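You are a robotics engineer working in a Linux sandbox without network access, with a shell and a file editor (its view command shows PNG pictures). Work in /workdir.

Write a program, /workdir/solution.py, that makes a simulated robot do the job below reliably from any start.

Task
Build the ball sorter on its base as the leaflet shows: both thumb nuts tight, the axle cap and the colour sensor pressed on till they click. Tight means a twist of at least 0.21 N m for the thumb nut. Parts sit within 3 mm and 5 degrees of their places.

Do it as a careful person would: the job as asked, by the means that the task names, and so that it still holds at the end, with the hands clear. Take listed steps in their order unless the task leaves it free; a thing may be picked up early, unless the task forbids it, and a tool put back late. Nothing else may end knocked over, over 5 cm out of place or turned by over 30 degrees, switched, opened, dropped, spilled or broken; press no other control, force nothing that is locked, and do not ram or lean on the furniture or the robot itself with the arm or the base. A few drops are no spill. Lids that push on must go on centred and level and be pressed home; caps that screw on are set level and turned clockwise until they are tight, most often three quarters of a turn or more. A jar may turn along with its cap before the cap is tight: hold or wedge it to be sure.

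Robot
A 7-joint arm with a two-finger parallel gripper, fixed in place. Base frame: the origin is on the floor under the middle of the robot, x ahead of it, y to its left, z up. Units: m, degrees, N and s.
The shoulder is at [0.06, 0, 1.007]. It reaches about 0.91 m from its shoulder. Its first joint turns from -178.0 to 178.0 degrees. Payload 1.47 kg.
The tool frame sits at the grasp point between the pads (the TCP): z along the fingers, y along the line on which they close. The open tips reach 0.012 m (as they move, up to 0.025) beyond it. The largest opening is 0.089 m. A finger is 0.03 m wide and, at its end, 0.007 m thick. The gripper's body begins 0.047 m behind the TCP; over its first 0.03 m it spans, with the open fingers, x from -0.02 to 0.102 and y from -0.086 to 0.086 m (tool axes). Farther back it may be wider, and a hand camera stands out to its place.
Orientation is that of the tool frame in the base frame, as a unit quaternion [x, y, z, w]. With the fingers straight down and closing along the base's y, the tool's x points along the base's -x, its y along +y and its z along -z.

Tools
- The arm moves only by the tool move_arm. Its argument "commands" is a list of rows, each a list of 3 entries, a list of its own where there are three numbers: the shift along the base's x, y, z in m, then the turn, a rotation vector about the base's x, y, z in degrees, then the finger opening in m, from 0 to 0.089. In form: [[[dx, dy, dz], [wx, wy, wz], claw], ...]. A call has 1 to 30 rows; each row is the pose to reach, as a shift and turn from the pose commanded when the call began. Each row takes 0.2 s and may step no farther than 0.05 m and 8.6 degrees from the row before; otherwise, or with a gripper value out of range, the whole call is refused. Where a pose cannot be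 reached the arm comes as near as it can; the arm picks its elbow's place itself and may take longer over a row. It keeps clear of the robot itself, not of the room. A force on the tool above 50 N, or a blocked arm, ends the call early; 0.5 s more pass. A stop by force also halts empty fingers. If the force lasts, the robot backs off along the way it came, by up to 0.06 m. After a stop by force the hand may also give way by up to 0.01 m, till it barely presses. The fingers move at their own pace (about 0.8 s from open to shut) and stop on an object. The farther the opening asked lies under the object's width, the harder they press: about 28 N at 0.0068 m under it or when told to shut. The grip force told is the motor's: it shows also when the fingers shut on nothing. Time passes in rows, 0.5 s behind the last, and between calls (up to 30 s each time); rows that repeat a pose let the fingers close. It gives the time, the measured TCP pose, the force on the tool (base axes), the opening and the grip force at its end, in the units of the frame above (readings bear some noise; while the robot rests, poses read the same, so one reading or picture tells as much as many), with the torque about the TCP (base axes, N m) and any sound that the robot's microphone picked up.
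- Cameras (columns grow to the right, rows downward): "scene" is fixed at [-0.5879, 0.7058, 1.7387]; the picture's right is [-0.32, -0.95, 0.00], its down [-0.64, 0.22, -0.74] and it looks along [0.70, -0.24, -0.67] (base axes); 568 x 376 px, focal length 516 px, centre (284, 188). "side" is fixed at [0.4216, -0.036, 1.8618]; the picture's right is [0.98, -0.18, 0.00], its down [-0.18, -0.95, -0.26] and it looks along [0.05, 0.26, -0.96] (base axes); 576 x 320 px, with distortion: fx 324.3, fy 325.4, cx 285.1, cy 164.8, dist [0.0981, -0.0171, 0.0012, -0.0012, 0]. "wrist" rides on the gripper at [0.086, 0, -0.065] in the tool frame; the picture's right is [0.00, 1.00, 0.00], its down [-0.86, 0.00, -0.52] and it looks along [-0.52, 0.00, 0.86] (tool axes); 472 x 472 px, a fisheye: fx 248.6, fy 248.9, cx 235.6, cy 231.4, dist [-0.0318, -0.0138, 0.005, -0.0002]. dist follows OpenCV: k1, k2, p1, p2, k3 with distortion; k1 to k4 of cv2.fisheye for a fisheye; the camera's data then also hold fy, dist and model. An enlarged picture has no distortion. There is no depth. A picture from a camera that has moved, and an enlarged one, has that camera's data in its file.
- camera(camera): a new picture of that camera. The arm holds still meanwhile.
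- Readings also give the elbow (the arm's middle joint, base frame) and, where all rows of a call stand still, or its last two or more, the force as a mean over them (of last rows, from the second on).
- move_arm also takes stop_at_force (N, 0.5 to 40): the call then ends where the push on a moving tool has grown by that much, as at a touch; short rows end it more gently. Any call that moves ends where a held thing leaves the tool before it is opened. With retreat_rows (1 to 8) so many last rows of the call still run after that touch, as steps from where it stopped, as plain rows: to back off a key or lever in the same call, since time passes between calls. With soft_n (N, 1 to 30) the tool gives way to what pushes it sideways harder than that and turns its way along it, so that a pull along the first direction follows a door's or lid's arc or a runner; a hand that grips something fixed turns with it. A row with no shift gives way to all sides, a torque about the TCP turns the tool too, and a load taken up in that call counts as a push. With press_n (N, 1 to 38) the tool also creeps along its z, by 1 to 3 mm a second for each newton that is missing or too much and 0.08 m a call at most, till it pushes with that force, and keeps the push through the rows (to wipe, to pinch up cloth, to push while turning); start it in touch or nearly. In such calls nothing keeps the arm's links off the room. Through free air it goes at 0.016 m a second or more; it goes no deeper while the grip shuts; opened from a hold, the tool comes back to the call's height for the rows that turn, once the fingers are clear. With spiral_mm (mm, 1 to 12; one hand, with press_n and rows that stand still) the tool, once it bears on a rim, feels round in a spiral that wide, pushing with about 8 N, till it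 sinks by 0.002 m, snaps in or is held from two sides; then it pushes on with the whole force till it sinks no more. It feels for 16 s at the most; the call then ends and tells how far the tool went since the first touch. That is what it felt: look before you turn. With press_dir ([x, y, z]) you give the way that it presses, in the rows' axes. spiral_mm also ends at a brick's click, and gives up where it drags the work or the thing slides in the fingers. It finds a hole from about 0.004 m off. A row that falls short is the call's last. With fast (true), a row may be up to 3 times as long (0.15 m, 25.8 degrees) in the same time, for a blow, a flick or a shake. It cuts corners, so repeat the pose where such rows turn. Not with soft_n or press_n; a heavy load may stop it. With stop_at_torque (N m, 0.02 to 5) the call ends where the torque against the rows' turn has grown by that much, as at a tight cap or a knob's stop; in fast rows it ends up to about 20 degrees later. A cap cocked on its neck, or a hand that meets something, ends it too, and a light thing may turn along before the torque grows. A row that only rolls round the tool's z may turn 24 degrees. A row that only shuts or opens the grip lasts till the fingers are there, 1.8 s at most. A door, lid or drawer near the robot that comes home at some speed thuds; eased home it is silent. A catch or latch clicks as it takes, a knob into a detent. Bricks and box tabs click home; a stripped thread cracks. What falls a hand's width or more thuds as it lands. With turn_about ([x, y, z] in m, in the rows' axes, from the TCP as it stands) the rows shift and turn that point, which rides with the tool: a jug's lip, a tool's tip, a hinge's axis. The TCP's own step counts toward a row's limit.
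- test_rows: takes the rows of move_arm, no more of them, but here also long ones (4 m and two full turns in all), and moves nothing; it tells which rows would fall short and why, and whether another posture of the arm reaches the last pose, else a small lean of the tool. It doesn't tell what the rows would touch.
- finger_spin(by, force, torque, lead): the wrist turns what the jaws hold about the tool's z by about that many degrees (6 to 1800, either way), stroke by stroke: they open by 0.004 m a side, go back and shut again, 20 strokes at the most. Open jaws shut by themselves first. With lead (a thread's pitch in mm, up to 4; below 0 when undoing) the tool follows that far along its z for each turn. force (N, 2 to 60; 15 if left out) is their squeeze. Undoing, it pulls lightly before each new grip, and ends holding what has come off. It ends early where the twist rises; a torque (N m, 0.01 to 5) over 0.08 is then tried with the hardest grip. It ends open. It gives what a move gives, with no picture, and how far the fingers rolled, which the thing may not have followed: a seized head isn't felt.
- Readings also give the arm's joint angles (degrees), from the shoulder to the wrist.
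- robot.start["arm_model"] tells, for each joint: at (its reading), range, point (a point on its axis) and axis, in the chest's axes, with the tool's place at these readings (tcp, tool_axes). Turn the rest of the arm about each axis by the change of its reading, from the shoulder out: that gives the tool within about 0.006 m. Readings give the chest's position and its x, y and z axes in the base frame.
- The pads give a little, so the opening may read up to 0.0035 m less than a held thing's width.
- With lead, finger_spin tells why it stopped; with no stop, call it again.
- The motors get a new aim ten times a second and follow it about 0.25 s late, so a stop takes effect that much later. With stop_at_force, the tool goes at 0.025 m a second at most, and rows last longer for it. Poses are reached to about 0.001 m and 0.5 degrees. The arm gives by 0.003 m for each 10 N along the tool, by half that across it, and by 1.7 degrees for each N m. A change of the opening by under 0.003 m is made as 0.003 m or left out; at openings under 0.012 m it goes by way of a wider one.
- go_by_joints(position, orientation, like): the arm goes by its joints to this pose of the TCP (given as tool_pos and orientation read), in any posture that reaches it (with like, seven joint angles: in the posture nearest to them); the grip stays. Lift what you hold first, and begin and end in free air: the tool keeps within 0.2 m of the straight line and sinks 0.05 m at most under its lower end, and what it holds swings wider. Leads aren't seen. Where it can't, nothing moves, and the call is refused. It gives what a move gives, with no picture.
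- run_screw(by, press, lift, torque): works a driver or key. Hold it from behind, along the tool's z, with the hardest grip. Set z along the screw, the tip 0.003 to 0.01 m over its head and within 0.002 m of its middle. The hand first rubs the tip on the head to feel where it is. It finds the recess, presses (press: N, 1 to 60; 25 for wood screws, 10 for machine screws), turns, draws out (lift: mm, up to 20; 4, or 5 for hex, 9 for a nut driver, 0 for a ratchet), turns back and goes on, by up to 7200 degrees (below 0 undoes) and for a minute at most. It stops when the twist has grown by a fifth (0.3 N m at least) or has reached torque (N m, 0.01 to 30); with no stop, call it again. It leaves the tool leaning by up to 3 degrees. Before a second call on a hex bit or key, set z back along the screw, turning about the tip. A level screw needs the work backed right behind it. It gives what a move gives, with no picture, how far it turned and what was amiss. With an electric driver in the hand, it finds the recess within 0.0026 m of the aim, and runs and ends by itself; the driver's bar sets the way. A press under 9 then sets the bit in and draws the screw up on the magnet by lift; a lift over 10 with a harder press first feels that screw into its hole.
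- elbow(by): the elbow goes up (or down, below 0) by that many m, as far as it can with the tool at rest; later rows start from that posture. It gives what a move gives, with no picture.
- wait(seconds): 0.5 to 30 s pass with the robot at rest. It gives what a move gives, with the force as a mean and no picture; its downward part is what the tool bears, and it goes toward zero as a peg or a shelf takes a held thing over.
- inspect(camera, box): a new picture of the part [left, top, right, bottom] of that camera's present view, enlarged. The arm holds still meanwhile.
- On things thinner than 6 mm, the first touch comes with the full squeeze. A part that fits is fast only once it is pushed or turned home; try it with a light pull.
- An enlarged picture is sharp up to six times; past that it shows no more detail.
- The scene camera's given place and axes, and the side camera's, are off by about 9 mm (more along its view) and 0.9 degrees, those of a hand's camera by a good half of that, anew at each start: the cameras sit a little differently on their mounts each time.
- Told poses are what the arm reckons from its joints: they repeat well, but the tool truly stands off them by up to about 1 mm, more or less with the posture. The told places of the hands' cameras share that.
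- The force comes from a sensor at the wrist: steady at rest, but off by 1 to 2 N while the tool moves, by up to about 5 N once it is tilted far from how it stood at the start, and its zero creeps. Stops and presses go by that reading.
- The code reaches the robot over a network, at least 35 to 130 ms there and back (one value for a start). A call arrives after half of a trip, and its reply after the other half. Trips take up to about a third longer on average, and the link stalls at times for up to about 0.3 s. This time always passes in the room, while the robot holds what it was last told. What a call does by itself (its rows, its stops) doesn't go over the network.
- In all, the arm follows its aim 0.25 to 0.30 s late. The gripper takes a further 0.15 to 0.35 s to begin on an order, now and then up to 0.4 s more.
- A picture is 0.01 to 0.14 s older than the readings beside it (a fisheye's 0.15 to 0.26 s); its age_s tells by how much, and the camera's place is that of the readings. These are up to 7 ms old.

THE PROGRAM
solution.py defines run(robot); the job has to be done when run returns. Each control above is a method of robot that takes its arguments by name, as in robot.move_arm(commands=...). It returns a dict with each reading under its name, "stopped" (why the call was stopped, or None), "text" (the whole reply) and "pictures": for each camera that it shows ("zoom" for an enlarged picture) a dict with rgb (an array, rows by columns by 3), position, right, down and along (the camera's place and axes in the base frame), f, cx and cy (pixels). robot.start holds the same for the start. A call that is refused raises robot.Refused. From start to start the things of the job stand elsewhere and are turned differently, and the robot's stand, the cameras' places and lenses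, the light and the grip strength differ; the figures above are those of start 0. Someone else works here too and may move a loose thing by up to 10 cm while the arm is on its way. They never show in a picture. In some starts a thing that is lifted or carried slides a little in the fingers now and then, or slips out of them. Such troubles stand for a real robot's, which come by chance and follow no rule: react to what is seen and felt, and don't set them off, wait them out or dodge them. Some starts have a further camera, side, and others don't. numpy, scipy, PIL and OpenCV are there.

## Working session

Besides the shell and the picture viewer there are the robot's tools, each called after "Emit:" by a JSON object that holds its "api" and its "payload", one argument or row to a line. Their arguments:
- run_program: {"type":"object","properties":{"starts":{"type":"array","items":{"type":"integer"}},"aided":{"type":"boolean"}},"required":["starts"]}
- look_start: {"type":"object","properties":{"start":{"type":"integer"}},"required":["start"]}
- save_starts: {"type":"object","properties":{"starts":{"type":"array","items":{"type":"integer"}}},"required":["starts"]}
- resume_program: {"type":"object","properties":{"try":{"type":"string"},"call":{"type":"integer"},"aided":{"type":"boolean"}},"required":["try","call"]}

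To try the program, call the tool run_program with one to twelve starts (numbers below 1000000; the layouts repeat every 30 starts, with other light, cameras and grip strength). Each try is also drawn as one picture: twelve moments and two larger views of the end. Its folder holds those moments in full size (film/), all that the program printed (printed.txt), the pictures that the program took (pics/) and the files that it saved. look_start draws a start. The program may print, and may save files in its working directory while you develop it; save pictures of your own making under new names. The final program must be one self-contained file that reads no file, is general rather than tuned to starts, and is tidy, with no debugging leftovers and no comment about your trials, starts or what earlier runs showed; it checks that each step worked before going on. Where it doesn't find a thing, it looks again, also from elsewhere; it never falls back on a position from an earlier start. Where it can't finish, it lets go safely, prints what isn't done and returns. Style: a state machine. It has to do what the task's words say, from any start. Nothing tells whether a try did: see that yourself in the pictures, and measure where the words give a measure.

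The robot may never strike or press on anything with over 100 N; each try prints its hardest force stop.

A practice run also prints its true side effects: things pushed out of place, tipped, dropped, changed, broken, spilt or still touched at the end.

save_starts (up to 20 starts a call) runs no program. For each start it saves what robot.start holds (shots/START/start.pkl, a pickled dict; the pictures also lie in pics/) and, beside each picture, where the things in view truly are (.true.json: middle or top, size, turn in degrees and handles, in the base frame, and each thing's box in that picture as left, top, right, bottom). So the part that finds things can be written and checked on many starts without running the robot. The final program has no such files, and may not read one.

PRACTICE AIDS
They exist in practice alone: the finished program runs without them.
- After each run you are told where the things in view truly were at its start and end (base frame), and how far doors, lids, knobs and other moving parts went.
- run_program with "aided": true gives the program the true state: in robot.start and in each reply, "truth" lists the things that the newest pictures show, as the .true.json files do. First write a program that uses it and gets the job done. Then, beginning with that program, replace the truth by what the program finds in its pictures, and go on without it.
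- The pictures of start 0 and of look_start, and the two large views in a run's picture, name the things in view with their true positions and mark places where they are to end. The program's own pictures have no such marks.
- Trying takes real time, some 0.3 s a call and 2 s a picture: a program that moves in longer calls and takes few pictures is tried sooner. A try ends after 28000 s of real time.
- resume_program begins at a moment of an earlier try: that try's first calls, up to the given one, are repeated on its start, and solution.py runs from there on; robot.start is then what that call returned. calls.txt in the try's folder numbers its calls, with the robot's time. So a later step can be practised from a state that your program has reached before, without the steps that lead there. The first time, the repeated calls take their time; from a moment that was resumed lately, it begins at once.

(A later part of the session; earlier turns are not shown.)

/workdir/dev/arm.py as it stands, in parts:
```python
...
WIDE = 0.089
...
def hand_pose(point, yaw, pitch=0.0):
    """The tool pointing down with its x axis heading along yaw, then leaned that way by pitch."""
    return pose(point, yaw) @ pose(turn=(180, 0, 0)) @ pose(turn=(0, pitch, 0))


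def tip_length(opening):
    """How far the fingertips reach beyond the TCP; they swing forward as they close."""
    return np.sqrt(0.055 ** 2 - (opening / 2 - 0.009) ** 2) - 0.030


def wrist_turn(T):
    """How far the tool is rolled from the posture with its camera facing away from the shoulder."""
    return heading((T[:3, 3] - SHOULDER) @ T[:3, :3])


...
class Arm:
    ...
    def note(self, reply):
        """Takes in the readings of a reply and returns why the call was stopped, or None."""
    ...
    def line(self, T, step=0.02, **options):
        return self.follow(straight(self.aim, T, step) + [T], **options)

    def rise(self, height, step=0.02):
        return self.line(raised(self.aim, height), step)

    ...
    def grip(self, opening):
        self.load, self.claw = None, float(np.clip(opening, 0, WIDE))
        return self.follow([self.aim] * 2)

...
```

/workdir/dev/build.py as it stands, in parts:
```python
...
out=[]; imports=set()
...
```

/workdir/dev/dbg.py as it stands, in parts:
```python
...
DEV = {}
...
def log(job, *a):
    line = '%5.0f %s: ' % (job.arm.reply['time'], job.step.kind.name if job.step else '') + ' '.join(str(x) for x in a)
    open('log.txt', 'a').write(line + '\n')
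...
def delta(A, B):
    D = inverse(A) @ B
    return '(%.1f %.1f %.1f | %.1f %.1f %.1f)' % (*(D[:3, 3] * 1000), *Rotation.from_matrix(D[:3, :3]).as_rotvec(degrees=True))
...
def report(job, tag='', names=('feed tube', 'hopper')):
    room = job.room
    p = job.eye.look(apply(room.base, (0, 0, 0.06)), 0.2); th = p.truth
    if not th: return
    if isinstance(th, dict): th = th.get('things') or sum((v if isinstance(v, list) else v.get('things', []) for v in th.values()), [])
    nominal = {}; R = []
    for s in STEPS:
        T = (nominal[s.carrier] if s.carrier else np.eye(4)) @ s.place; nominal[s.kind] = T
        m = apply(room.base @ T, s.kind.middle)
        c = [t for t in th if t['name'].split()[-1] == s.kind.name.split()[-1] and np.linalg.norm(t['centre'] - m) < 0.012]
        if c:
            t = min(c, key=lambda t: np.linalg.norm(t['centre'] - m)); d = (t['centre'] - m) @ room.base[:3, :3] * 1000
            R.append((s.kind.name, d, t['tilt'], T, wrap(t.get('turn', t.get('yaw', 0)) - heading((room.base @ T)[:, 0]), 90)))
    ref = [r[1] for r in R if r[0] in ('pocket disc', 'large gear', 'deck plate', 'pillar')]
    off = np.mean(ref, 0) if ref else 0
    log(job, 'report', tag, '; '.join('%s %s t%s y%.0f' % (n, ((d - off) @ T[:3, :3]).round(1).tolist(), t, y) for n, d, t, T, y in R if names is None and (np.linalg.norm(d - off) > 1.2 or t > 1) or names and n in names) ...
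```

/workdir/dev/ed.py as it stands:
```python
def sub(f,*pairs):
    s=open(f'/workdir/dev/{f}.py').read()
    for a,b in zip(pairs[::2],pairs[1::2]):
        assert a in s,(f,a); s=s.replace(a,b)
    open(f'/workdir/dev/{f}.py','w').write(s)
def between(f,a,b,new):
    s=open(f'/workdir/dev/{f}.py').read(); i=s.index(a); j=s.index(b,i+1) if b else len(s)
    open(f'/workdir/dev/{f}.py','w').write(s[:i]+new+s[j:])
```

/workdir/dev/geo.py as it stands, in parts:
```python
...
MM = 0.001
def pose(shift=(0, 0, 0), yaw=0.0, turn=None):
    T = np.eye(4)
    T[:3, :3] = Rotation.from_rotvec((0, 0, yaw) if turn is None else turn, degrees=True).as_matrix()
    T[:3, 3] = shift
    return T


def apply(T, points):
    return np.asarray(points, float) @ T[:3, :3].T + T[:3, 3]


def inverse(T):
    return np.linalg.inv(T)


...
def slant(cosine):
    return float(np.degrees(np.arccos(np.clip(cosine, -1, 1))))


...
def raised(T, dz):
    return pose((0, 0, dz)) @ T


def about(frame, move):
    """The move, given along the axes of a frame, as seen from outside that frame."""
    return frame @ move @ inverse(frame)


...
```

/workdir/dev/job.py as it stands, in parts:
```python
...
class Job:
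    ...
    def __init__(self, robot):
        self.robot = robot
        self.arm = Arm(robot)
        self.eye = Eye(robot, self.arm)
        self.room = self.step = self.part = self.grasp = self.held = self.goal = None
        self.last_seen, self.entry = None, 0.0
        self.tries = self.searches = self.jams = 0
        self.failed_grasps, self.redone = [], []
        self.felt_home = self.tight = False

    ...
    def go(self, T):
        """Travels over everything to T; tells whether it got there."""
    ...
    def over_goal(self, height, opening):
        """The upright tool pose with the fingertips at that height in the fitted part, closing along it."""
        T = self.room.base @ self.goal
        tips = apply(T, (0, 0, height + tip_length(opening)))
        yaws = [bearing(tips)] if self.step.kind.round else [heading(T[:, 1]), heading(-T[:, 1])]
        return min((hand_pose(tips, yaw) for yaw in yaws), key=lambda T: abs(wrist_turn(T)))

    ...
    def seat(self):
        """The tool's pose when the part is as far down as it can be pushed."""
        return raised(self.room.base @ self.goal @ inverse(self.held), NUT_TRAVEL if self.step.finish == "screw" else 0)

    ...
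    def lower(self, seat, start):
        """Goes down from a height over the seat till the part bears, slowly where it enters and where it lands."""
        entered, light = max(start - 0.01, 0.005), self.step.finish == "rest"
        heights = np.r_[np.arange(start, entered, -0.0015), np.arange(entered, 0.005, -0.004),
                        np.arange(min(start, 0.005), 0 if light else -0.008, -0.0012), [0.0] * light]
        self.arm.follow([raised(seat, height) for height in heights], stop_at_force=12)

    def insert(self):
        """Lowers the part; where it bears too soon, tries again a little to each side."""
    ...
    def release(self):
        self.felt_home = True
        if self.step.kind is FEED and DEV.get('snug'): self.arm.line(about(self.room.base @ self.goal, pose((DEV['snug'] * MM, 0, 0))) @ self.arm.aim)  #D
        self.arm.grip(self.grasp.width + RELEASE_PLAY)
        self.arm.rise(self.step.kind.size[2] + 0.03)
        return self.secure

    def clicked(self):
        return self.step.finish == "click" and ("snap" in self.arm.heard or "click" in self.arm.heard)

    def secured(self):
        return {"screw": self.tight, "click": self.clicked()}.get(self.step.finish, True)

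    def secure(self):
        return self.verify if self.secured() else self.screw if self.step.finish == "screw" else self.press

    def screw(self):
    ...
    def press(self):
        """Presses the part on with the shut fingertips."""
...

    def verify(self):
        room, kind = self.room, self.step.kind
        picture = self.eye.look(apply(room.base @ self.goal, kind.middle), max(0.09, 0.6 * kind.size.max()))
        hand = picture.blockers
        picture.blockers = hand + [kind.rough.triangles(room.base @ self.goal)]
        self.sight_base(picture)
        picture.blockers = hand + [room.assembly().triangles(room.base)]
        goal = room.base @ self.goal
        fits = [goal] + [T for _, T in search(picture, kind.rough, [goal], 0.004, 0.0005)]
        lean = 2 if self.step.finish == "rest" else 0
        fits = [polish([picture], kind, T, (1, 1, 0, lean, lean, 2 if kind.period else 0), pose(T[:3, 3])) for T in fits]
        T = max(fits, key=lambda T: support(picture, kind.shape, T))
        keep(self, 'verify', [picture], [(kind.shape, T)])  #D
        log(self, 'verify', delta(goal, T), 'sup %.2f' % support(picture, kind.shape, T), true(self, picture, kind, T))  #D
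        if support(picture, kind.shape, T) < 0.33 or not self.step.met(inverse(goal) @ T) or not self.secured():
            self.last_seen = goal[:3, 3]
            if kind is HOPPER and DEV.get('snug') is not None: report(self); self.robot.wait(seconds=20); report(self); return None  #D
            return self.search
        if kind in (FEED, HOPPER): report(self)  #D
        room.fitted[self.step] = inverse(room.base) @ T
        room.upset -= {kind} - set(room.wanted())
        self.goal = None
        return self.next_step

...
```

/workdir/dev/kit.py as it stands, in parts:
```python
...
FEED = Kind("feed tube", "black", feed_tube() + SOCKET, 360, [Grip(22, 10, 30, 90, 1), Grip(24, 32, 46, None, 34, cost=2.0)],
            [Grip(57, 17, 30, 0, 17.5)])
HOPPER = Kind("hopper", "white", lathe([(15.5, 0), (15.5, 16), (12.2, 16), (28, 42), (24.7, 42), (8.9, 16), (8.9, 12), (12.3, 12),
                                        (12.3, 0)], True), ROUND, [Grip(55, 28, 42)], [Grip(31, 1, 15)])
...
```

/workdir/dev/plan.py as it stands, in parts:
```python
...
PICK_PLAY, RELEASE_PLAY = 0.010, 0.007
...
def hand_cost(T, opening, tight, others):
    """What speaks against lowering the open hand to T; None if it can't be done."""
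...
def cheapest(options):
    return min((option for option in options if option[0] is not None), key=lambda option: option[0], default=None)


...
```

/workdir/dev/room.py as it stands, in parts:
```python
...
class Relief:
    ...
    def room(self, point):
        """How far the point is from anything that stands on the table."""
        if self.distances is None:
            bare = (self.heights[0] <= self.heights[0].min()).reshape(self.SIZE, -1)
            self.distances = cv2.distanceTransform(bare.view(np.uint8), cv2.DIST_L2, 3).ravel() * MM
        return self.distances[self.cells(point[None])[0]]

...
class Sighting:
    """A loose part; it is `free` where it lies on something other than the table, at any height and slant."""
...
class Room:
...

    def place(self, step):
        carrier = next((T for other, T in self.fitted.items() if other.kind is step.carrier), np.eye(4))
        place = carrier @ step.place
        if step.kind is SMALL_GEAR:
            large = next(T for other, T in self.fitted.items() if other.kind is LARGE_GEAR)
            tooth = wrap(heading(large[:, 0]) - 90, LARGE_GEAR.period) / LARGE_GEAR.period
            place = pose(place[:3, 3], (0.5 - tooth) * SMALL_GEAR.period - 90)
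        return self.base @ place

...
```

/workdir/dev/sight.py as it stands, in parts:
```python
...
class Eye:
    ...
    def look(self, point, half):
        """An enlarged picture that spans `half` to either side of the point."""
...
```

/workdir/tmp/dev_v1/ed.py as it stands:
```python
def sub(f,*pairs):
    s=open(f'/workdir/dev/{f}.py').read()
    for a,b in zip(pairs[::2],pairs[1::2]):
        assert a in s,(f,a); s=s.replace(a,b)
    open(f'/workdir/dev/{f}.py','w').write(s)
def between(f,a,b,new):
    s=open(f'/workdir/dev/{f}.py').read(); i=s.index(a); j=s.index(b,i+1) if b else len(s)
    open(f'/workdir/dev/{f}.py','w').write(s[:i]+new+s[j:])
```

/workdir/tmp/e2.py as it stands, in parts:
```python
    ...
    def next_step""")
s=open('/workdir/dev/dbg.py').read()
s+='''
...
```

View /workdir/tmp/a.png

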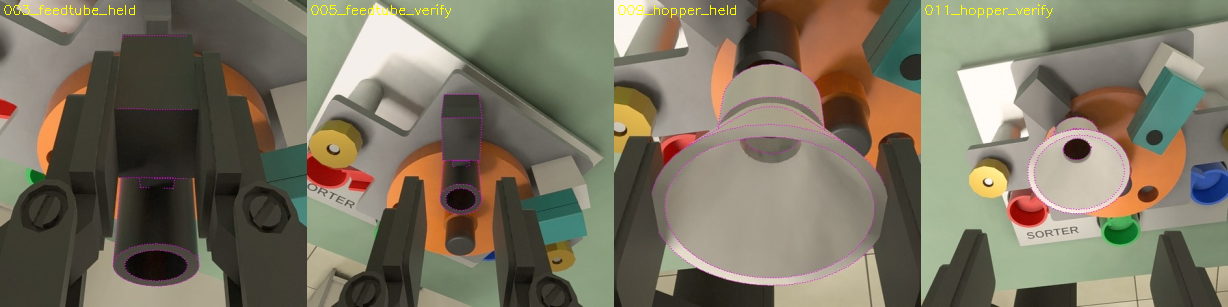

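```bash
cd /workdir && cat >> dev/dbg.py <<'EOF'

def snug(job):
    arm = job.arm; G = job.room.base @ job.goal; arm.rise(0.0015); A = arm.aim; P = arm.pose; out = []
    for d in DEV['snug']:
        arm.line(about(G, pose((d * MM, 0, 0))) @ A)
        out.append('%.1f: %.1f F%s' % (d, (arm.pose - P)[:3, 3] @ G[:3, 0] * 1000, (np.array(arm.reply['wrist_force']) @ G[:3, :3]).round(1).tolist()))
    log(job, 'snug', ' | '.join(out))
EOF
python3 - <<'EOF'
import sys; sys.path.insert(0,'dev')
from ed import *
sub('job',"self.arm.line(about(self.room.base @ self.goal, pose((DEV['snug'] * MM, 0, 0))) @ self.arm.aim)  #D","snug(self)  #D")
sub('job',"if kind in (FEED, HOPPER): report(self)  #D","if kind in (FEED, HOPPER): report(self)  #D\n        if kind is HOPPER and DEV.get('snug'): self.robot.wait(seconds=20); report(self); return None  #D")
EOF
python3 dev/build.py resume 022_start15 18 "{'snug':[0,-0.6,-1.2,-1.8,-1.2,-0.6,0,0.6,1.2,1.8,2.4]}"
```

```text
time 1249.2
['500 1249.2 s move_arm', '501 1249.3 s inspect']
```

Emit:
{"api": "resume_program", "payload": {
  "try": "022_start15",
  "call": 501,
  "aided": true
}}

```text
start 15: the program ran to its end; ended at 1358 s after 57 calls; force stops 0; side effects: none; picture: runs/024_start15/film.png
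truly, at the start (base frame, m): motor middle [0.357, 0.202, 0.763], turned -23.0 degrees; small gear middle [0.422, 0.415, 0.75], turned 88.0 degrees; large gear middle [0.249, 0.632, 0.761], turned -104.0 degrees; chute middle [0.375, 0.337, 0.769], turned 14.0 degrees; catch cup middle [0.727, -0.14, 0.754], turned -128.0 degrees; chute middle [0.192, 0.411, 0.769], turned -28.0 degrees; catch cup middle [0.497, 0.089, 0.754], turned 37.0 degrees; chute middle [0.402, 0.497, 0.769], turned 96.0 degrees; catch cup middle [0.656, -0.043, 0.754], turned 140.0 degrees; pillar middle [0.277, 0.37, 0.771], turned -30.0 degrees; pillar middle [0.477, 0.45, 0.771], turned 81.0 degrees; deck plate middle [0.858, 0.143, 0.765], turned -43.0 degrees; pocket disc middle [0.581, 0.573, 0.754], turned -142.0 degrees; feed tube middle [0.558, 0.013, 0.763], turned 144.0 degrees; hopper middle [0.386, 0.616, 0.761], turned 26.0 degrees; sensor bracket middle [0.756, 0.26, 0.76], turned -157.0 degrees
truly, at the end (base frame, m): chute middle [0.523, 0.285, 0.781], turned 175.0 degrees; catch cup middle [0.467, 0.29, 0.766], turned -103.0 degrees; chute middle [0.543, 0.232, 0.781], turned -135.0 degrees; catch cup middle [0.503, 0.191, 0.766], turned 51.0 degrees; chute middle [0.596, 0.212, 0.781], turned -85.0 degrees; catch cup middle [0.602, 0.154, 0.766], turned 53.0 degrees; pillar middle [0.522, 0.349, 0.783], turned -60.0 degrees; pillar middle [0.66, 0.21, 0.783], turned 51.0 degrees; deck plate middle [0.598, 0.286, 0.825], turned -45.0 degrees; pocket disc middle [0.591, 0.279, 0.837], turned -145.0 degrees; feed tube middle [0.601, 0.336, 0.845], turned -99.0 degrees; hopper middle [0.598, 0.319, 0.877], turned 1.0 degrees; sensor bracket middle [0.662, 0.291, 0.842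], turned -170.0 degrees; thumb nut middle [0.66, 0.21, 0.831], turned 118.0 degrees; thumb nut middle [0.521, 0.349, 0.831], turned -111.0 degrees; axle cap middle [0.59, 0.279, 0.86], turned 143.0 degrees
```

```bash
cd /workdir && grep "report\|insert\|verify\|snug" runs/024_start15/log.txt | cut -c1-500
```

```text
 1284 feed tube: insert entry 15.0 (0.3 0.2 0.1 | -0.2 -0.2 0.0) F [-4.4, -3.1, 9.7]  base (0.0 -0.0 -0.5 | 0.0 0.0 -0.0) 0.75
 1297 feed tube: snug 0.0: 0.0 F[3.2, -3.2, 8.3] | -0.6: 0.0 F[2.3, -1.2, 6.5] | -1.2: -0.1 F[4.4, -2.6, 7.2] | -1.8: -0.1 F[6.8, -4.0, 7.9] | -1.2: -0.2 F[6.3, -3.4, 6.4] | -0.6: -0.2 F[6.3, -3.4, 6.5] | 0.0: -0.1 F[4.2, -2.3, 5.8] | 0.6: -0.1 F[1.3, -0.3, 3.7] | 1.2: -0.1 F[1.4, -0.3, 3.7] | 1.8: 0.3 F[-0.7, 0.7, 3.3] | 2.4: 1.1 F[-1.9, 1.9, 2.7]
 1301 feed tube: verify (0.2 -0.5 0.0 | 0.0 0.0 -0.1) sup 0.75 TRUE d [-1.0, 2.0, -0.8] tilt 0
 1301 feed tube: report  feed tube [1.0, -1.1, 0.0] t0 y0
 1332 hopper: insert entry 12.0 (0.3 0.4 0.0 | 0.3 -0.0 -0.2) F [-0.3, 0.2, -0.8]  base (-0.1 0.1 -0.1 | 0.0 0.0 0.0) 0.70
 1335 hopper: verify (0.9 0.2 0.0 | 0.5 0.2 -0.0) sup 0.82 TRUE d [-0.9, 1.1, -0.4] tilt 1
 1335 hopper: report  feed tube [0.9, -0.1, 0.0] t1 y1; hopper [1.6, -0.0, 0.0] t1 y11
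 1335 hopper: report  feed tube [0.9, -0.1, 0.0] t1 y1; hopper [1.6, -0.0, 0.0] t1 y11
```

```bash
cd /workdir && python3 - <<'EOF'
import re
s=open('/workdir/dev/dbg.py').read()
i=s.index('def snug(job):')
s=s[:i]+'''def snug(job):
    arm = job.arm; G = job.room.base @ job.goal; P = arm.pose; out = []
    log(job, 'TEXT', re.sub(r'(truth|chest|joint|elbow).*\\n', '', arm.reply['text'])[:600])
    for k in range(7):
        arm.note(job.robot.move_arm(commands=[[[0, 0, 0.001 * (k > 0)], [0, 0, 0], arm.claw]] * 2))
        out.append('%d: %s F%s' % (k, ((arm.pose - P)[:3, 3] @ G[:3, :3] * 1000).round(1).tolist(), (np.array(arm.reply['wrist_force']) @ G[:3, :3]).round(1).tolist()))
    A = arm.aim
    for k in range(3):
        s = arm.line(about(G, pose((3 * MM, 0, 0))) @ arm.aim, 0.0005, stop_at_force=2)
        out.append('fw: %s F%s %s' % (((arm.pose - P)[:3, 3] @ G[:3, :3] * 1000).round(1).tolist(), (np.array(arm.reply['wrist_force']) @ G[:3, :3]).round(1).tolist(), (s or '')[:20]))
        if s: break
    log(job, 'snug', ' | '.join(out))
'''
open('/workdir/dev/dbg.py','w').write(s)
EOF
python3 dev/build.py resume 022_start15 18 "{'snug':1}"
```

```text
time 1249.2
['500 1249.2 s move_arm', '501 1249.3 s inspect']
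```

Emit:
{"api": "resume_program", "payload": {
  "try": "022_start15",
  "call": 501,
  "aided": true
}}

```text
start 15: the program ran to its end; ended at 1352 s after 53 calls; force stops 0; side effects: none; picture: runs/025_start15/film.png
truly, at the start (base frame, m): motor middle [0.357, 0.202, 0.763], turned -23.0 degrees; small gear middle [0.422, 0.415, 0.75], turned 88.0 degrees; large gear middle [0.249, 0.632, 0.761], turned -104.0 degrees; chute middle [0.375, 0.337, 0.769], turned 14.0 degrees; catch cup middle [0.727, -0.14, 0.754], turned -128.0 degrees; chute middle [0.192, 0.411, 0.769], turned -28.0 degrees; catch cup middle [0.497, 0.089, 0.754], turned 37.0 degrees; chute middle [0.402, 0.497, 0.769], turned 96.0 degrees; catch cup middle [0.656, -0.043, 0.754], turned 140.0 degrees; pillar middle [0.277, 0.37, 0.771], turned -30.0 degrees; pillar middle [0.477, 0.45, 0.771], turned 81.0 degrees; deck plate middle [0.858, 0.143, 0.765], turned -43.0 degrees; pocket disc middle [0.581, 0.573, 0.754], turned -142.0 degrees; feed tube middle [0.558, 0.013, 0.763], turned 144.0 degrees; hopper middle [0.386, 0.616, 0.761], turned 26.0 degrees; sensor bracket middle [0.756, 0.26, 0.76], turned -157.0 degrees
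truly, at the end (base frame, m): chute middle [0.523, 0.285, 0.781], turned 175.0 degrees; catch cup middle [0.467, 0.29, 0.766], turned -103.0 degrees; chute middle [0.543, 0.232, 0.781], turned -135.0 degrees; catch cup middle [0.503, 0.191, 0.766], turned 51.0 degrees; chute middle [0.596, 0.212, 0.781], turned -85.0 degrees; catch cup middle [0.602, 0.154, 0.766], turned 53.0 degrees; pillar middle [0.522, 0.349, 0.783], turned -60.0 degrees; pillar middle [0.66, 0.21, 0.783], turned 51.0 degrees; deck plate middle [0.598, 0.286, 0.825], turned -45.0 degrees; pocket disc middle [0.591, 0.279, 0.837], turned -145.0 degrees; feed tube middle [0.601, 0.335, 0.845], turned -100.0 degrees; hopper middle [0.598, 0.317, 0.876], turned 0.0 degrees; sensor bracket middle [0.662, 0.291, 0.842], turned -170.0 degrees; thumb nut middle [0.66, 0.21, 0.831], turned 118.0 degrees; thumb nut middle [0.521, 0.349, 0.831], turned -111.0 degrees; axle cap middle [0.59, 0.279, 0.86], turned 143.0 degrees
```

```bash
cd /workdir && grep -v "held\|slid\|pre \| at \|grasp" runs/025_start15/log.txt | cut -c1-700; ls runs/025_start15; tail -3 runs/025_start15/calls.txt
```

```text
 1249    ! 1.45 times; it has an f, cx and cy of its own
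 1284 feed tube: insert entry 15.0 (-0.1 0.2 -0.0 | -0.1 -0.3 0.1) F [-4.2, -3.3, 9.8]  base (0.0 -0.0 -0.4 | 0.0 0.0 -0.0) 0.75
 1284 feed tube: TEXT time: 1284.1
tool_pos: [0.6039, 0.3516, 0.8571]
orientation: [0.767, 0.641, -0.001, 0.002]
wrist_force: [-4.2, -3.3, 9.8]
ft_torque: [-0.24, 0.06, -0.04]
gripper_width: 0.0221
gripper_force: 28.2
chest axes: [[1.0, 0.0, 0.0003], [0.0, 1.0, 0.0002], [-0.0003, -0.0002, 1.0]]
 1293 feed tube: snug 0: [-0.0, 0.1, 0.0] F[3.9, -3.4, 9.8] | 1: [-0.0, 0.1, 0.0] F[3.5, -2.9, 8.4] | 2: [-0.0, 0.2, 0.0] F[2.9, -2.5, 7.1] | 3: [-0.0, 0.2, 0.0] F[2.4, -2.0, 5.7] | 4: [0.1, 0.2, 0.1] F[1.8, -1.5, 4.1] | 5: [0.1, 0.2, 0.1] F[1.1, 0.2, 2.4] | 6: [0.1, 0.2, 0.1] F[0.6, -0.5, 2.0] | fw: [0.9, -0.0, 0.0] F[-0.8, 0.2, 0.5] stopped in row 5: th
 1296 feed tube: verify (0.2 -0.4 0.0 | 0.0 0.0 -0.0) sup 0.75 TRUE d [-1.0, 1.7, -1.0] tilt 0
 1296 feed tube: report  feed tube [1.0, -1.1, 0.0] t0 y0
 1326 hopper: insert entry 12.0 (0.5 0.1 -0.2 | -0.0 -0.1 -0.3) F [-0.2, 0.4, -0.6]  base (0.1 -0.0 -0.3 | 0.0 0.0 0.0) 0.70
 1330 hopper: verify (1.7 -0.8 0.0 | 3.6 0.7 0.0) sup 0.72 TRUE d [-1.0, 1.6, -2.1] tilt 4
 1330 hopper: report  feed tube [1.8, 0.1, 0.0] t4 y0; hopper [3.6, 0.3, -1.0] t4 y10
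 1330 hopper: report  feed tube [1.8, 0.1, 0.0] t4 y0; hopper [3.6, 0.3, -1.0] t4 y10
calls.txt
dbg
film
film.png
log.txt
pics
printed.txt
solution.py
state18.pkl
state19.pkl
552 1331.6 s inspect
553 1352.2 s wait
554 1352.3 s inspect
```

```bash
cd /workdir && python3 - <<'EOF'
import sys; sys.path.insert(0,'dev')
from ed import *
s=open('/workdir/dev/dbg.py').read()
i=s.index('def snug(job):')
s=s[:i]+'''def snug(job):
    arm = job.arm; P = arm.pose; out = []
    def st(tag): out.append('%s: %s F%s' % (tag, ((arm.pose - P)[:3, 3] * 1000).round(1).tolist(), arm.reply['wrist_force']))
    st('0'); arm.press(12); st('press'); log(job, 'TEXT', re.sub(r'(truth|chest|joint|elbow|orient|ft_|gripper).*', '', arm.reply['text']).replace('\\n', ' ')[:600])
    arm.note(job.robot.move_arm(commands=[[[0, 0, 0], [0, 0, 0], arm.claw]] * 4)); st('still')
    arm.grip(job.grasp.width + RELEASE_PLAY); st('open')
    log(job, 'snug', ' | '.join(out))
'''
open('/workdir/dev/dbg.py','w').write(s)
sub('job','0 if light else -0.008, -0.0012)','0 if light else -0.016, -0.0012)')
sub('job','''        return {"screw": self.tight, "click": self.clicked()}.get(self.step.finish, True)

    def secure(self):
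        return self.verify if self.secured() else self.screw if self.step.finish == "screw" else self.press
''','''        return self.step.finish is None or self.finished or self.clicked()

    def secure(self):
        return self.verify if self.secured() else {"screw": self.screw, "click": self.press, "rest": self.settle}[self.step.finish]
''','self.tight','self.finished',
'''    def verify(self):
''','''    def settle(self):
        """Pushes the foot of the feed tube up to its peg, so that it does not tip under the hopper's weight."""
        arm, room = self.arm, self.room
        relief = room.relief(plus=[Sighting(self.step.kind, room.base @ self.goal)])
        behind = room.base @ room.carrier(self.step) @ seat(x=-15, z=7)
        tools = [behind @ pose(turn=(roll, 0, 0)) @ pose(turn=(0, -12, 0)) @ hand_pose((-0.015, 0, tip_length(0)), yaw)
                 for roll in (0, 10, -10, 20, -20, 30, -30) for yaw in (0, 180)]
        best = cheapest((cost + slant(-T[2, 2]) / 8, T) for T in tools if (cost := hand_cost(T, 0, relief, relief)) is not None)
        log(self, 'settle', best and 'cost %.1f lean %.0f roll %.0f' % (best[0], slant(-best[1][2, 2]), wrist_turn(best[1])))  #D
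        if DEV.get('snug'): report(self, 'before')  #D
        if best:
            arm.grip(0)
            if self.go(raised(best[1], 0.09)) and not arm.line(best[1], 0.005, stop_at_force=6):
                arm.line(about(behind, seat(x=9)) @ best[1], 0.0005, stop_at_force=4)
                log(self, 'pushed', delta(behind, arm.pose @ inverse(best[1]) @ behind), (arm.reply['stopped'] or '')[:20])  #D
                arm.line(best[1], 0.001)
            arm.line(raised(best[1], 0.09))
        self.finished, arm.claw = True, WIDE
        self.go(raised(self.over_goal(self.step.kind.size[2], WIDE), 0.04))
        return self.verify

    def verify(self):
''')
sub('room','''    def place(self, step):
        carrier = next((T for other, T in self.fitted.items() if other.kind is step.carrier), np.eye(4))
        place = carrier @ step.place
''','''    def carrier(self, step):
        return next((T for other, T in self.fitted.items() if other.kind is step.carrier), np.eye(4))

    def place(self, step):
        place = self.carrier(step) @ step.place
''')
EOF
grep -n "finished" dev/job.py | cut -c1-140; python3 dev/build.py resume 022_start15 18 "{'snug':1}"
```

```text
25:        self.felt_home = self.finished = False
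175:        self.failed_grasps, self.felt_home, self.finished, self.arm.heard = [], False, False, ""
419:        return self.step.finish is None or self.finished or self.clicked()
436:            self.finished = "torque" in (stopped or "")
437:            if self.finished:
475:        self.finished, arm.claw = True, WIDE
505:        """Looks the finished sorter over and goes back, once, to any part that no longer shows at its place."""
time 1249.2
['500 1249.2 s move_arm', '501 1249.3 s inspect']
```

Emit:
{"api": "resume_program", "payload": {
  "try": "022_start15",
  "call": 501,
  "aided": true
}}

```text
start 15: the program ran to its end; ended at 1370 s after 57 calls; force stops 0; side effects: none; picture: runs/026_start15/film.png
truly, at the start (base frame, m): motor middle [0.357, 0.202, 0.763], turned -23.0 degrees; small gear middle [0.422, 0.415, 0.75], turned 88.0 degrees; large gear middle [0.249, 0.632, 0.761], turned -104.0 degrees; chute middle [0.375, 0.337, 0.769], turned 14.0 degrees; catch cup middle [0.727, -0.14, 0.754], turned -128.0 degrees; chute middle [0.192, 0.411, 0.769], turned -28.0 degrees; catch cup middle [0.497, 0.089, 0.754], turned 37.0 degrees; chute middle [0.402, 0.497, 0.769], turned 96.0 degrees; catch cup middle [0.656, -0.043, 0.754], turned 140.0 degrees; pillar middle [0.277, 0.37, 0.771], turned -30.0 degrees; pillar middle [0.477, 0.45, 0.771], turned 81.0 degrees; deck plate middle [0.858, 0.143, 0.765], turned -43.0 degrees; pocket disc middle [0.581, 0.573, 0.754], turned -142.0 degrees; feed tube middle [0.558, 0.013, 0.763], turned 144.0 degrees; hopper middle [0.386, 0.616, 0.761], turned 26.0 degrees; sensor bracket middle [0.756, 0.26, 0.76], turned -157.0 degrees
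truly, at the end (base frame, m): chute middle [0.523, 0.285, 0.781], turned 175.0 degrees; catch cup middle [0.467, 0.29, 0.766], turned -103.0 degrees; chute middle [0.543, 0.232, 0.781], turned -135.0 degrees; catch cup middle [0.503, 0.191, 0.766], turned 51.0 degrees; chute middle [0.596, 0.212, 0.781], turned -85.0 degrees; catch cup middle [0.602, 0.154, 0.766], turned 53.0 degrees; pillar middle [0.522, 0.349, 0.783], turned -60.0 degrees; pillar middle [0.66, 0.21, 0.783], turned 51.0 degrees; deck plate middle [0.598, 0.286, 0.825], turned -45.0 degrees; pocket disc middle [0.591, 0.279, 0.837], turned -145.0 degrees; feed tube middle [0.601, 0.335, 0.845], turned -100.0 degrees; hopper middle [0.598, 0.317, 0.876], turned -1.0 degrees; sensor bracket middle [0.662, 0.291, 0.842], turned -170.0 degrees; thumb nut middle [0.66, 0.21, 0.831], turned 118.0 degrees; thumb nut middle [0.521, 0.349, 0.831], turned -111.0 degrees; axle cap middle [0.59, 0.279, 0.86], turned 143.0 degrees
```

```bash
cd /workdir && grep -v "held\|slid\|pre \| at \|grasp" runs/026_start15/log.txt | cut -c1-500
```

```text
 1249    ! 1.45 times; it has an f, cx and cy of its own
 1285 feed tube: insert entry 15.0 (-0.1 0.4 0.2 | -0.0 -0.1 -0.3) F [-0.6, -0.2, 0.4] stopped in row 21: t base (-0.1 -0.1 -0.3 | 0.0 0.0 -0.0) 0.75
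 1288 feed tube: TEXT time: 1287.6 tool_pos: [0.6045, 0.3526, 0.8584]  wrist_force: [-4.9, -3.6, 12.1] mean force: [-4.48, -3.17, 10.62]        
 1291 feed tube: snug 0: [0.0, 0.0, 0.0] F[-0.6, -0.2, 0.4] | press: [0.4, 0.1, 0.0] F[-4.9, -3.6, 12.1] | still: [0.5, 0.1, 0.0] F[-4.7, -3.5, 12.0] | open: [0.3, 0.1, 0.0] F[-0.4, 0.1, -0.4]
 1294 feed tube: verify (-0.5 -0.1 0.0 | 0.0 0.0 0.2) sup 0.75 TRUE d [-0.4, 1.1, -0.6] tilt 0
 1294 feed tube: report  feed tube [0.8, -0.1, 0.0] t0 y0
 1325 hopper: insert entry 12.0 (0.6 0.3 -0.1 | -0.2 0.2 0.3) F [0.1, 0.0, -0.1]  base (0.0 0.0 0.2 | 0.0 0.0 0.0) 0.70
 1328 hopper: settle cost 6.3 lean 16 roll 40
 1328 hopper: report before feed tube [1.8, 0.1, 0.0] t3 y1; hopper [3.6, 0.3, -1.0] t3 y10
 1342 hopper: pushed (3.6 -0.3 -0.3 | 0.1 0.2 0.2) stopped in row 13: t
 1348 hopper: verify (1.3 -1.3 0.0 | 3.3 0.7 0.0) sup 0.73 TRUE d [-0.8, 1.4, -2.0] tilt 3
 1348 hopper: report  feed tube [1.8, 0.2, 0.0] t3 y0; hopper [3.6, 0.3, -1.0] t3 y9
 1348 hopper: report  feed tube [1.8, 0.2, 0.0] t3 y0; hopper [3.6, 0.3, -1.0] t3 y9
```

```bash
cd /workdir && python3 - <<'EOF'
import sys; sys.path.insert(0,'dev')
from ed import *
sub('job','''                arm.line(best[1], 0.001)
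''','''                if DEV.get('snug'): pushes(self, behind)  #D
                arm.line(best[1], 0.001)
''',"        if self.step.kind is FEED and DEV.get('snug'): snug(self)  #D\n","")
s=open('/workdir/dev/dbg.py').read()
i=s.index('def snug(job):')
s=s[:i]+'''def pushes(job, G):
    arm = job.arm; P = arm.pose; A = arm.aim
    for d in (0, 1, 2, 3, 2, 1, 0, -1):
        arm.line(about(G, seat(x=d)) @ A)
        report(job, '%d %.1f F%s' % (d, (arm.pose - P)[:3, 3] @ G[:3, 0] * 1000, (np.array(arm.reply['wrist_force']) @ G[:3, :3]).round(1).tolist()))
'''
s=s.replace("p = job.eye.look(apply(room.base, (0, 0, 0.06)), 0.2); th = p.truth","th = job.robot.camera(camera='scene').get('truth')")
open('/workdir/dev/dbg.py','w').write(s)
EOF
python3 dev/build.py resume 026_start15 19 "{'snug':1}"; grep -n "129[45]" runs/026_start15/calls.txt
```

```text
time 1293.5
['524 1293.5 s move_arm', '525 1293.6 s inspect']
526:526 1295.4 s inspect
```

Emit:
{"api": "resume_program", "payload": {
  "try": "026_start15",
  "call": 526,
  "aided": true
}}

```text
start 15: the program ran to its end; ended at 1380 s after 48 calls; force stops 0; side effects: none; picture: runs/027_start15/film.png
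truly, at the start (base frame, m): motor middle [0.357, 0.202, 0.763], turned -23.0 degrees; small gear middle [0.422, 0.415, 0.75], turned 88.0 degrees; large gear middle [0.249, 0.632, 0.761], turned -104.0 degrees; chute middle [0.375, 0.337, 0.769], turned 14.0 degrees; catch cup middle [0.727, -0.14, 0.754], turned -128.0 degrees; chute middle [0.192, 0.411, 0.769], turned -28.0 degrees; catch cup middle [0.497, 0.089, 0.754], turned 37.0 degrees; chute middle [0.402, 0.497, 0.769], turned 96.0 degrees; catch cup middle [0.656, -0.043, 0.754], turned 140.0 degrees; pillar middle [0.277, 0.37, 0.771], turned -30.0 degrees; pillar middle [0.477, 0.45, 0.771], turned 81.0 degrees; deck plate middle [0.858, 0.143, 0.765], turned -43.0 degrees; pocket disc middle [0.581, 0.573, 0.754], turned -142.0 degrees; feed tube middle [0.558, 0.013, 0.763], turned 144.0 degrees; hopper middle [0.386, 0.616, 0.761], turned 26.0 degrees; sensor bracket middle [0.756, 0.26, 0.76], turned -157.0 degrees
truly, at the end (base frame, m): chute middle [0.523, 0.285, 0.781], turned 175.0 degrees; catch cup middle [0.467, 0.29, 0.766], turned -103.0 degrees; chute middle [0.543, 0.232, 0.781], turned -135.0 degrees; catch cup middle [0.503, 0.191, 0.766], turned 51.0 degrees; chute middle [0.596, 0.212, 0.781], turned -85.0 degrees; catch cup middle [0.602, 0.154, 0.766], turned 53.0 degrees; pillar middle [0.522, 0.349, 0.783], turned -60.0 degrees; pillar middle [0.66, 0.21, 0.783], turned 51.0 degrees; deck plate middle [0.598, 0.285, 0.825], turned -45.0 degrees; pocket disc middle [0.591, 0.279, 0.837], turned -145.0 degrees; feed tube middle [0.601, 0.335, 0.845], turned -100.0 degrees; hopper middle [0.598, 0.317, 0.876], turned 1.0 degrees; sensor bracket middle [0.662, 0.291,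 0.842], turned -170.0 degrees; thumb nut middle [0.66, 0.21, 0.831], turned 118.0 degrees; thumb nut middle [0.521, 0.349, 0.831], turned -111.0 degrees; axle cap middle [0.59, 0.279, 0.86], turned 143.0 degrees
```

```bash
cd /workdir && grep -v "held\|slid\|pre \| at \|grasp" runs/027_start15/log.txt | cut -c1-200
```

```text
 1295    ! 0.96 times; it has an f, cx and cy of its own
 1325 hopper: insert entry 12.0 (0.7 -0.1 -0.2 | 0.1 -0.3 0.0) F [0.1, 0.3, 0.0]  base (0.1 -0.0 0.2 | 0.0 0.0 0.0) 0.71
 1328 hopper: settle cost 6.3 lean 16 roll 40
 1328 hopper: report before feed tube [1.8, 0.1, 0.0] t4 y0; hopper [3.6, 0.3, -1.0] t4 y11
 1342 hopper: pushed (3.3 -0.4 0.2 | -0.2 0.4 0.1) stopped in row 13: t
 1343 hopper: report 0 0.0 F[-2.1, -0.1, 0.1] feed tube [2.0, -0.8, 0.0] t3 y0; hopper [2.8, -0.8, -1.0] t3 y11
 1344 hopper: report 1 0.4 F[-2.8, -0.6, 0.1] feed tube [0.9, -0.0, 1.0] t0 y0; hopper [0.6, -0.2, 1.0] t0 y11
 1345 hopper: report 2 0.5 F[-5.1, 0.7, 0.2] feed tube [0.9, -0.0, 1.0] t0 y0; hopper [0.6, -0.2, 1.0] t0 y11
 1346 hopper: report 3 0.7 F[-7.1, 2.0, 0.3] feed tube [1.0, -1.0, 1.0] t0 y0; hopper [0.6, -0.2, 1.0] t0 y11
 1348 hopper: report 2 0.6 F[-7.4, 2.2, 0.2] feed tube [1.0, -1.0, 1.0] t0 y0; hopper [0.6, -0.2, 1.0] t0 y11
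 1349 hopper: report 1 0.5 F[-5.9, 1.3, 0.3] feed tube [1.0, -1.0, 1.0] t0 y0; hopper [0.6, -0.2, 1.0] t0 y11
 1350 hopper: report 0 0.4 F[-5.1, 0.8, 0.1] feed tube [0.6, -0.1, 1.0] t0 y0; hopper [0.4, -0.2, 1.0] t0 y11
 1351 hopper: report -1 0.3 F[-3.4, -0.4, 0.0] feed tube [0.6, -0.1, 1.0] t0 y0; hopper [0.4, -0.2, 1.0] t0 y11
 1357 hopper: verify (1.2 -1.0 0.0 | 3.2 0.7 -0.0) sup 0.73 TRUE d [-1.0, 1.2, -1.7] tilt 3
 1357 hopper: report  feed tube [1.6, 0.1, 0.0] t3 y0; hopper [3.3, 0.3, -1.0] t3 y11
 1357 hopper: report  feed tube [1.6, 0.1, 0.0] t3 y0; hopper [3.3, 0.3, -1.0] t3 y11
```

```bash
cd /workdir && python3 - <<'EOF'
s=open('/workdir/dev/dbg.py').read()
i=s.index('def pushes(job, G):')
s=s[:i]+'''def pushes(job, G):
    arm = job.arm; P = arm.pose
    def go(d, n=2):
        v = (G[:3, 0] * d * MM)
        arm.note(job.robot.move_arm(commands=[[(v * (k + 1) / n).tolist(), [0, 0, 0], 0] for k in range(n)]))
        report(job, '%.1f %.1f F%s' % (d, (arm.pose - P)[:3, 3] @ G[:3, 0] * 1000, (np.array(arm.reply['wrist_force']) @ G[:3, :3]).round(1).tolist()))
    go(1.5)
    for d in (-1, -1, -0.5, -0.5, -0.5, -0.5, -0.5, -0.5, -0.5): go(d, 5)
    job.robot.wait(seconds=10); report(job)
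    go(7, 10); go(-9, 2); job.robot.wait(seconds=3); report(job)
'''
open('/workdir/dev/dbg.py','w').write(s)
EOF
python3 dev/build.py resume 026_start15 19 "{'snug':1}"
```

```text
time 1293.5
['524 1293.5 s move_arm', '525 1293.6 s inspect']
```

Emit:
{"api": "resume_program", "payload": {
  "try": "026_start15",
  "call": 526,
  "aided": true
}}

```text
start 15: the program ran to its end; ended at 1407 s after 60 calls; force stops 0; side effects: none; picture: runs/028_start15/film.png
truly, at the start (base frame, m): motor middle [0.357, 0.202, 0.763], turned -23.0 degrees; small gear middle [0.422, 0.415, 0.75], turned 88.0 degrees; large gear middle [0.249, 0.632, 0.761], turned -104.0 degrees; chute middle [0.375, 0.337, 0.769], turned 14.0 degrees; catch cup middle [0.727, -0.14, 0.754], turned -128.0 degrees; chute middle [0.192, 0.411, 0.769], turned -28.0 degrees; catch cup middle [0.497, 0.089, 0.754], turned 37.0 degrees; chute middle [0.402, 0.497, 0.769], turned 96.0 degrees; catch cup middle [0.656, -0.043, 0.754], turned 140.0 degrees; pillar middle [0.277, 0.37, 0.771], turned -30.0 degrees; pillar middle [0.477, 0.45, 0.771], turned 81.0 degrees; deck plate middle [0.858, 0.143, 0.765], turned -43.0 degrees; pocket disc middle [0.581, 0.573, 0.754], turned -142.0 degrees; feed tube middle [0.558, 0.013, 0.763], turned 144.0 degrees; hopper middle [0.386, 0.616, 0.761], turned 26.0 degrees; sensor bracket middle [0.756, 0.26, 0.76], turned -157.0 degrees
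truly, at the end (base frame, m): chute middle [0.523, 0.285, 0.781], turned 175.0 degrees; catch cup middle [0.467, 0.29, 0.766], turned -103.0 degrees; chute middle [0.543, 0.232, 0.781], turned -135.0 degrees; catch cup middle [0.503, 0.191, 0.766], turned 51.0 degrees; chute middle [0.596, 0.212, 0.781], turned -85.0 degrees; catch cup middle [0.602, 0.154, 0.766], turned 53.0 degrees; pillar middle [0.522, 0.349, 0.783], turned -60.0 degrees; pillar middle [0.66, 0.21, 0.783], turned 51.0 degrees; deck plate middle [0.598, 0.286, 0.825], turned -45.0 degrees; pocket disc middle [0.591, 0.279, 0.837], turned -145.0 degrees; feed tube middle [0.601, 0.335, 0.845], turned -100.0 degrees; hopper middle [0.598, 0.317, 0.876], turned 1.0 degrees; sensor bracket middle [0.662, 0.291, 0.842], turned -170.0 degrees; thumb nut middle [0.66, 0.21, 0.831], turned 118.0 degrees; thumb nut middle [0.521, 0.349, 0.831], turned -111.0 degrees; axle cap middle [0.59, 0.279, 0.86], turned 143.0 degrees
```

```bash
cd /workdir && grep "report\|pushed" runs/028_start15/log.txt | cut -c1-200 | sed 's/hopper: report//'
```

```text
 1329  before feed tube [1.8, 0.2, 0.0] t3 y0; hopper [3.6, 0.3, -1.0] t3 y11
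 1342 hopper: pushed (3.3 -0.2 -0.0 | -0.0 0.2 -0.0) stopped in row 14: t
 1343  1.5 0.5 F[-4.3, 0.4, 0.1] feed tube [0.9, -0.0, 1.0] t0 y0; hopper [0.6, -0.2, 1.0] t0 y11
 1345  -1.0 0.4 F[-3.3, -0.3, 0.1] feed tube [0.9, -0.0, 1.0] t0 y0; hopper [0.6, -0.2, 1.0] t0 y11
 1347  -1.0 -0.0 F[-1.1, -0.8, 0.1] feed tube [1.8, 0.2, 0.0] t2 y0; hopper [2.6, 0.2, -1.0] t2 y11
 1349  -0.5 -0.0 F[-0.8, -0.3, 0.2] feed tube [1.8, 0.2, 0.0] t2 y0; hopper [2.6, 0.2, -1.0] t2 y11
 1350  -0.5 -1.1 F[-0.2, -0.2, 0.2] feed tube [1.8, 0.2, 0.0] t2 y0; hopper [2.6, 0.2, -1.0] t2 y11
 1352  -0.5 -1.1 F[-0.2, -0.2, 0.1] feed tube [1.8, 0.2, 0.0] t2 y0; hopper [2.6, 0.2, -1.0] t2 y11
 1354  -0.5 -2.1 F[0.1, -0.1, 0.2] feed tube [1.8, 0.2, 0.0] t2 y0; hopper [2.6, 0.2, -1.0] t2 y11
 1356  -0.5 -2.0 F[0.0, -0.1, 0.1] feed tube [1.8, 0.2, 0.0] t2 y0; hopper [2.6, 0.2, -1.0] t2 y11
 1358  -0.5 -3.4 F[-0.1, -0.2, 0.2] feed tube [1.8, 0.2, 0.0] t2 y0; hopper [2.6, 0.2, -1.0] t2 y11
 1359  -0.5 -3.3 F[-0.1, -0.1, 0.1] feed tube [1.8, 0.2, 0.0] t2 y0; hopper [2.6, 0.2, -1.0] t2 y11
 1359   feed tube [1.8, 0.2, 0.0] t2 y0; hopper [2.6, 0.2, -1.0] t2 y11
 1373  7.0 0.7 F[-5.8, 1.7, 0.0] feed tube [0.9, -0.0, 1.0] t0 y0; hopper [0.6, -0.2, 1.0] t0 y11
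 1374  -9.0 -5.2 F[-0.2, -0.3, 0.0] feed tube [1.8, 0.2, 0.0] t2 y0; hopper [3.6, 0.3, -1.0] t2 y11
 1374   feed tube [1.8, 0.2, 0.0] t2 y0; hopper [3.6, 0.3, -1.0] t2 y11
 1384   feed tube [1.8, 0.2, 0.0] t2 y-0; hopper [3.6, 0.4, -1.0] t2 y11
 1384   feed tube [1.8, 0.2, 0.0] t2 y-0; hopper [3.6, 0.4, -1.0] t2 y11
```

```bash
cd /workdir && grep "verify" runs/028_start15/log.txt | cut -c1-120; python3 - <<'EOF'
s=open('/workdir/dev/dbg.py').read()
i=s.index('def pushes(job, G):')
s=s[:i]+'''def pushes(job, G):
    arm = job.arm; P = arm.pose
    def mv(*legs):
        rows = []; at = np.zeros(3)
        for d, n in legs:
            v = G[:3, :3] @ np.array(d) * MM
            rows += [[(at + v * (k + 1) / n).tolist(), [0, 0, 0], 0] for k in range(n)]; at = at + v
        arm.note(job.robot.move_arm(commands=rows))
    def to(x, y=0, z=0):
        arm.line(about(G, seat(x=x, y=y, z=z)) @ P, 0.001)
    V = dict(fast=[((-5, 0, 0), 1)], slow=[((-5, 0, 0), 25)], down=[((-3, 0, -3), 10), ((-3, 0, 0), 3)], down2=[((0, 0, -3), 5), ((-5, 0, -1), 10)], up=[((-3, 0, 5), 10), ((-3, 0, 0), 3)], side=[((-3, 5, 0), 15), ((-3, 0, 0), 3)])
    for depth in (1.5, 3.5):
        for name, legs in V.items():
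            to(-3); arm.line(about(G, seat(x=9)) @ arm.aim, 0.0005, stop_at_force=3); mv(((depth, 0, 0), 4)); F = np.array(arm.reply['wrist_force']) @ G[:3, 0]
            mv(*legs); report(job, '%s %.1f F%.1f' % (name, depth, F), ('hopper',))
'''
open('/workdir/dev/dbg.py','w').write(s)
EOF
python3 dev/build.py resume 026_start15 19 "{'snug':1}"
```

```text
 1384 hopper: verify (0.6 -1.6 0.0 | 2.1 0.5 0.0) sup 0.79 TRUE d [-0.4, 1.0, -1.9] tilt 2
time 1293.5
['524 1293.5 s move_arm', '525 1293.6 s inspect']
```

Emit:
{"api": "resume_program", "payload": {
  "try": "026_start15",
  "call": 526,
  "aided": true
}}

```text
start 15: the program ran to its end; ended at 1488 s after 92 calls; force stops 0; side effects: none; picture: runs/029_start15/film.png
truly, at the start (base frame, m): motor middle [0.357, 0.202, 0.763], turned -23.0 degrees; small gear middle [0.422, 0.415, 0.75], turned 88.0 degrees; large gear middle [0.249, 0.632, 0.761], turned -104.0 degrees; chute middle [0.375, 0.337, 0.769], turned 14.0 degrees; catch cup middle [0.727, -0.14, 0.754], turned -128.0 degrees; chute middle [0.192, 0.411, 0.769], turned -28.0 degrees; catch cup middle [0.497, 0.089, 0.754], turned 37.0 degrees; chute middle [0.402, 0.497, 0.769], turned 96.0 degrees; catch cup middle [0.656, -0.043, 0.754], turned 140.0 degrees; pillar middle [0.277, 0.37, 0.771], turned -30.0 degrees; pillar middle [0.477, 0.45, 0.771], turned 81.0 degrees; deck plate middle [0.858, 0.143, 0.765], turned -43.0 degrees; pocket disc middle [0.581, 0.573, 0.754], turned -142.0 degrees; feed tube middle [0.558, 0.013, 0.763], turned 144.0 degrees; hopper middle [0.386, 0.616, 0.761], turned 26.0 degrees; sensor bracket middle [0.756, 0.26, 0.76], turned -157.0 degrees
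truly, at the end (base frame, m): chute middle [0.523, 0.285, 0.781], turned 175.0 degrees; catch cup middle [0.467, 0.29, 0.766], turned -103.0 degrees; chute middle [0.543, 0.232, 0.781], turned -135.0 degrees; catch cup middle [0.503, 0.191, 0.766], turned 51.0 degrees; chute middle [0.596, 0.212, 0.781], turned -85.0 degrees; catch cup middle [0.602, 0.154, 0.766], turned 53.0 degrees; pillar middle [0.522, 0.349, 0.783], turned -60.0 degrees; pillar middle [0.66, 0.21, 0.783], turned 51.0 degrees; deck plate middle [0.598, 0.285, 0.825], turned -45.0 degrees; pocket disc middle [0.591, 0.279, 0.837], turned -145.0 degrees; feed tube middle [0.601, 0.335, 0.845], turned -100.0 degrees; hopper middle [0.598, 0.316, 0.876], turned 0.0 degrees; sensor bracket middle [0.662, 0.291, 0.842], turned -170.0 degrees; thumb nut middle [0.66, 0.21, 0.831], turned 118.0 degrees; thumb nut middle [0.521, 0.349, 0.831], turned -111.0 degrees; axle cap middle [0.59, 0.279, 0.86], turned 143.0 degrees
```

```bash
cd /workdir && grep "report\|pushed\|verify" runs/029_start15/log.txt | cut -c1-200 | sed 's/hopper: report//'
```

```text
 1328  before feed tube [1.8, 0.2, 0.0] t4 y0; hopper [4.7, -0.5, -2.0] t4 y10
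 1341 hopper: pushed (3.4 -0.6 0.2 | 0.0 0.1 0.1) stopped in row 12: t
 1348  fast 1.5 F-2.5 hopper [3.6, 0.3, -1.0] t2 y11
 1360  slow 1.5 F-3.0 hopper [2.6, 0.2, -1.0] t2 y11
 1369  down 1.5 F-2.8 hopper [1.6, -0.0, 0.0] t0 y11
 1379  down2 1.5 F-2.6 hopper [1.6, -0.0, 0.0] t0 y11
 1388  up 1.5 F-2.7 hopper [3.3, 0.3, -1.0] t4 y11
 1399  side 1.5 F-2.8 hopper [3.3, 0.3, -1.0] t4 y11
 1407  fast 3.5 F-6.2 hopper [3.3, 0.3, -1.0] t4 y11
 1418  slow 3.5 F-5.7 hopper [3.3, 0.3, -1.0] t4 y11
 1428  down 3.5 F-6.3 hopper [0.4, -0.2, 0.0] t0 y11
 1438  down2 3.5 F-5.6 hopper [0.4, -0.2, 0.0] t0 y11
 1448  up 3.5 F-6.2 hopper [4.3, 0.5, -1.0] t5 y11
 1459  side 3.5 F-6.5 hopper [4.3, 0.5, -1.0] t4 y10
 1465 hopper: verify (1.3 -1.5 0.0 | 3.4 0.6 0.0) sup 0.64 TRUE d [-0.8, 0.5, -1.7] tilt 4
 1465   feed tube [1.6, 0.1, 0.0] t4 y0; hopper [4.3, 0.5, -1.0] t4 y10
 1465   feed tube [1.6, 0.1, 0.0] t4 y0; hopper [4.3, 0.5, -1.0] t4 y10
```

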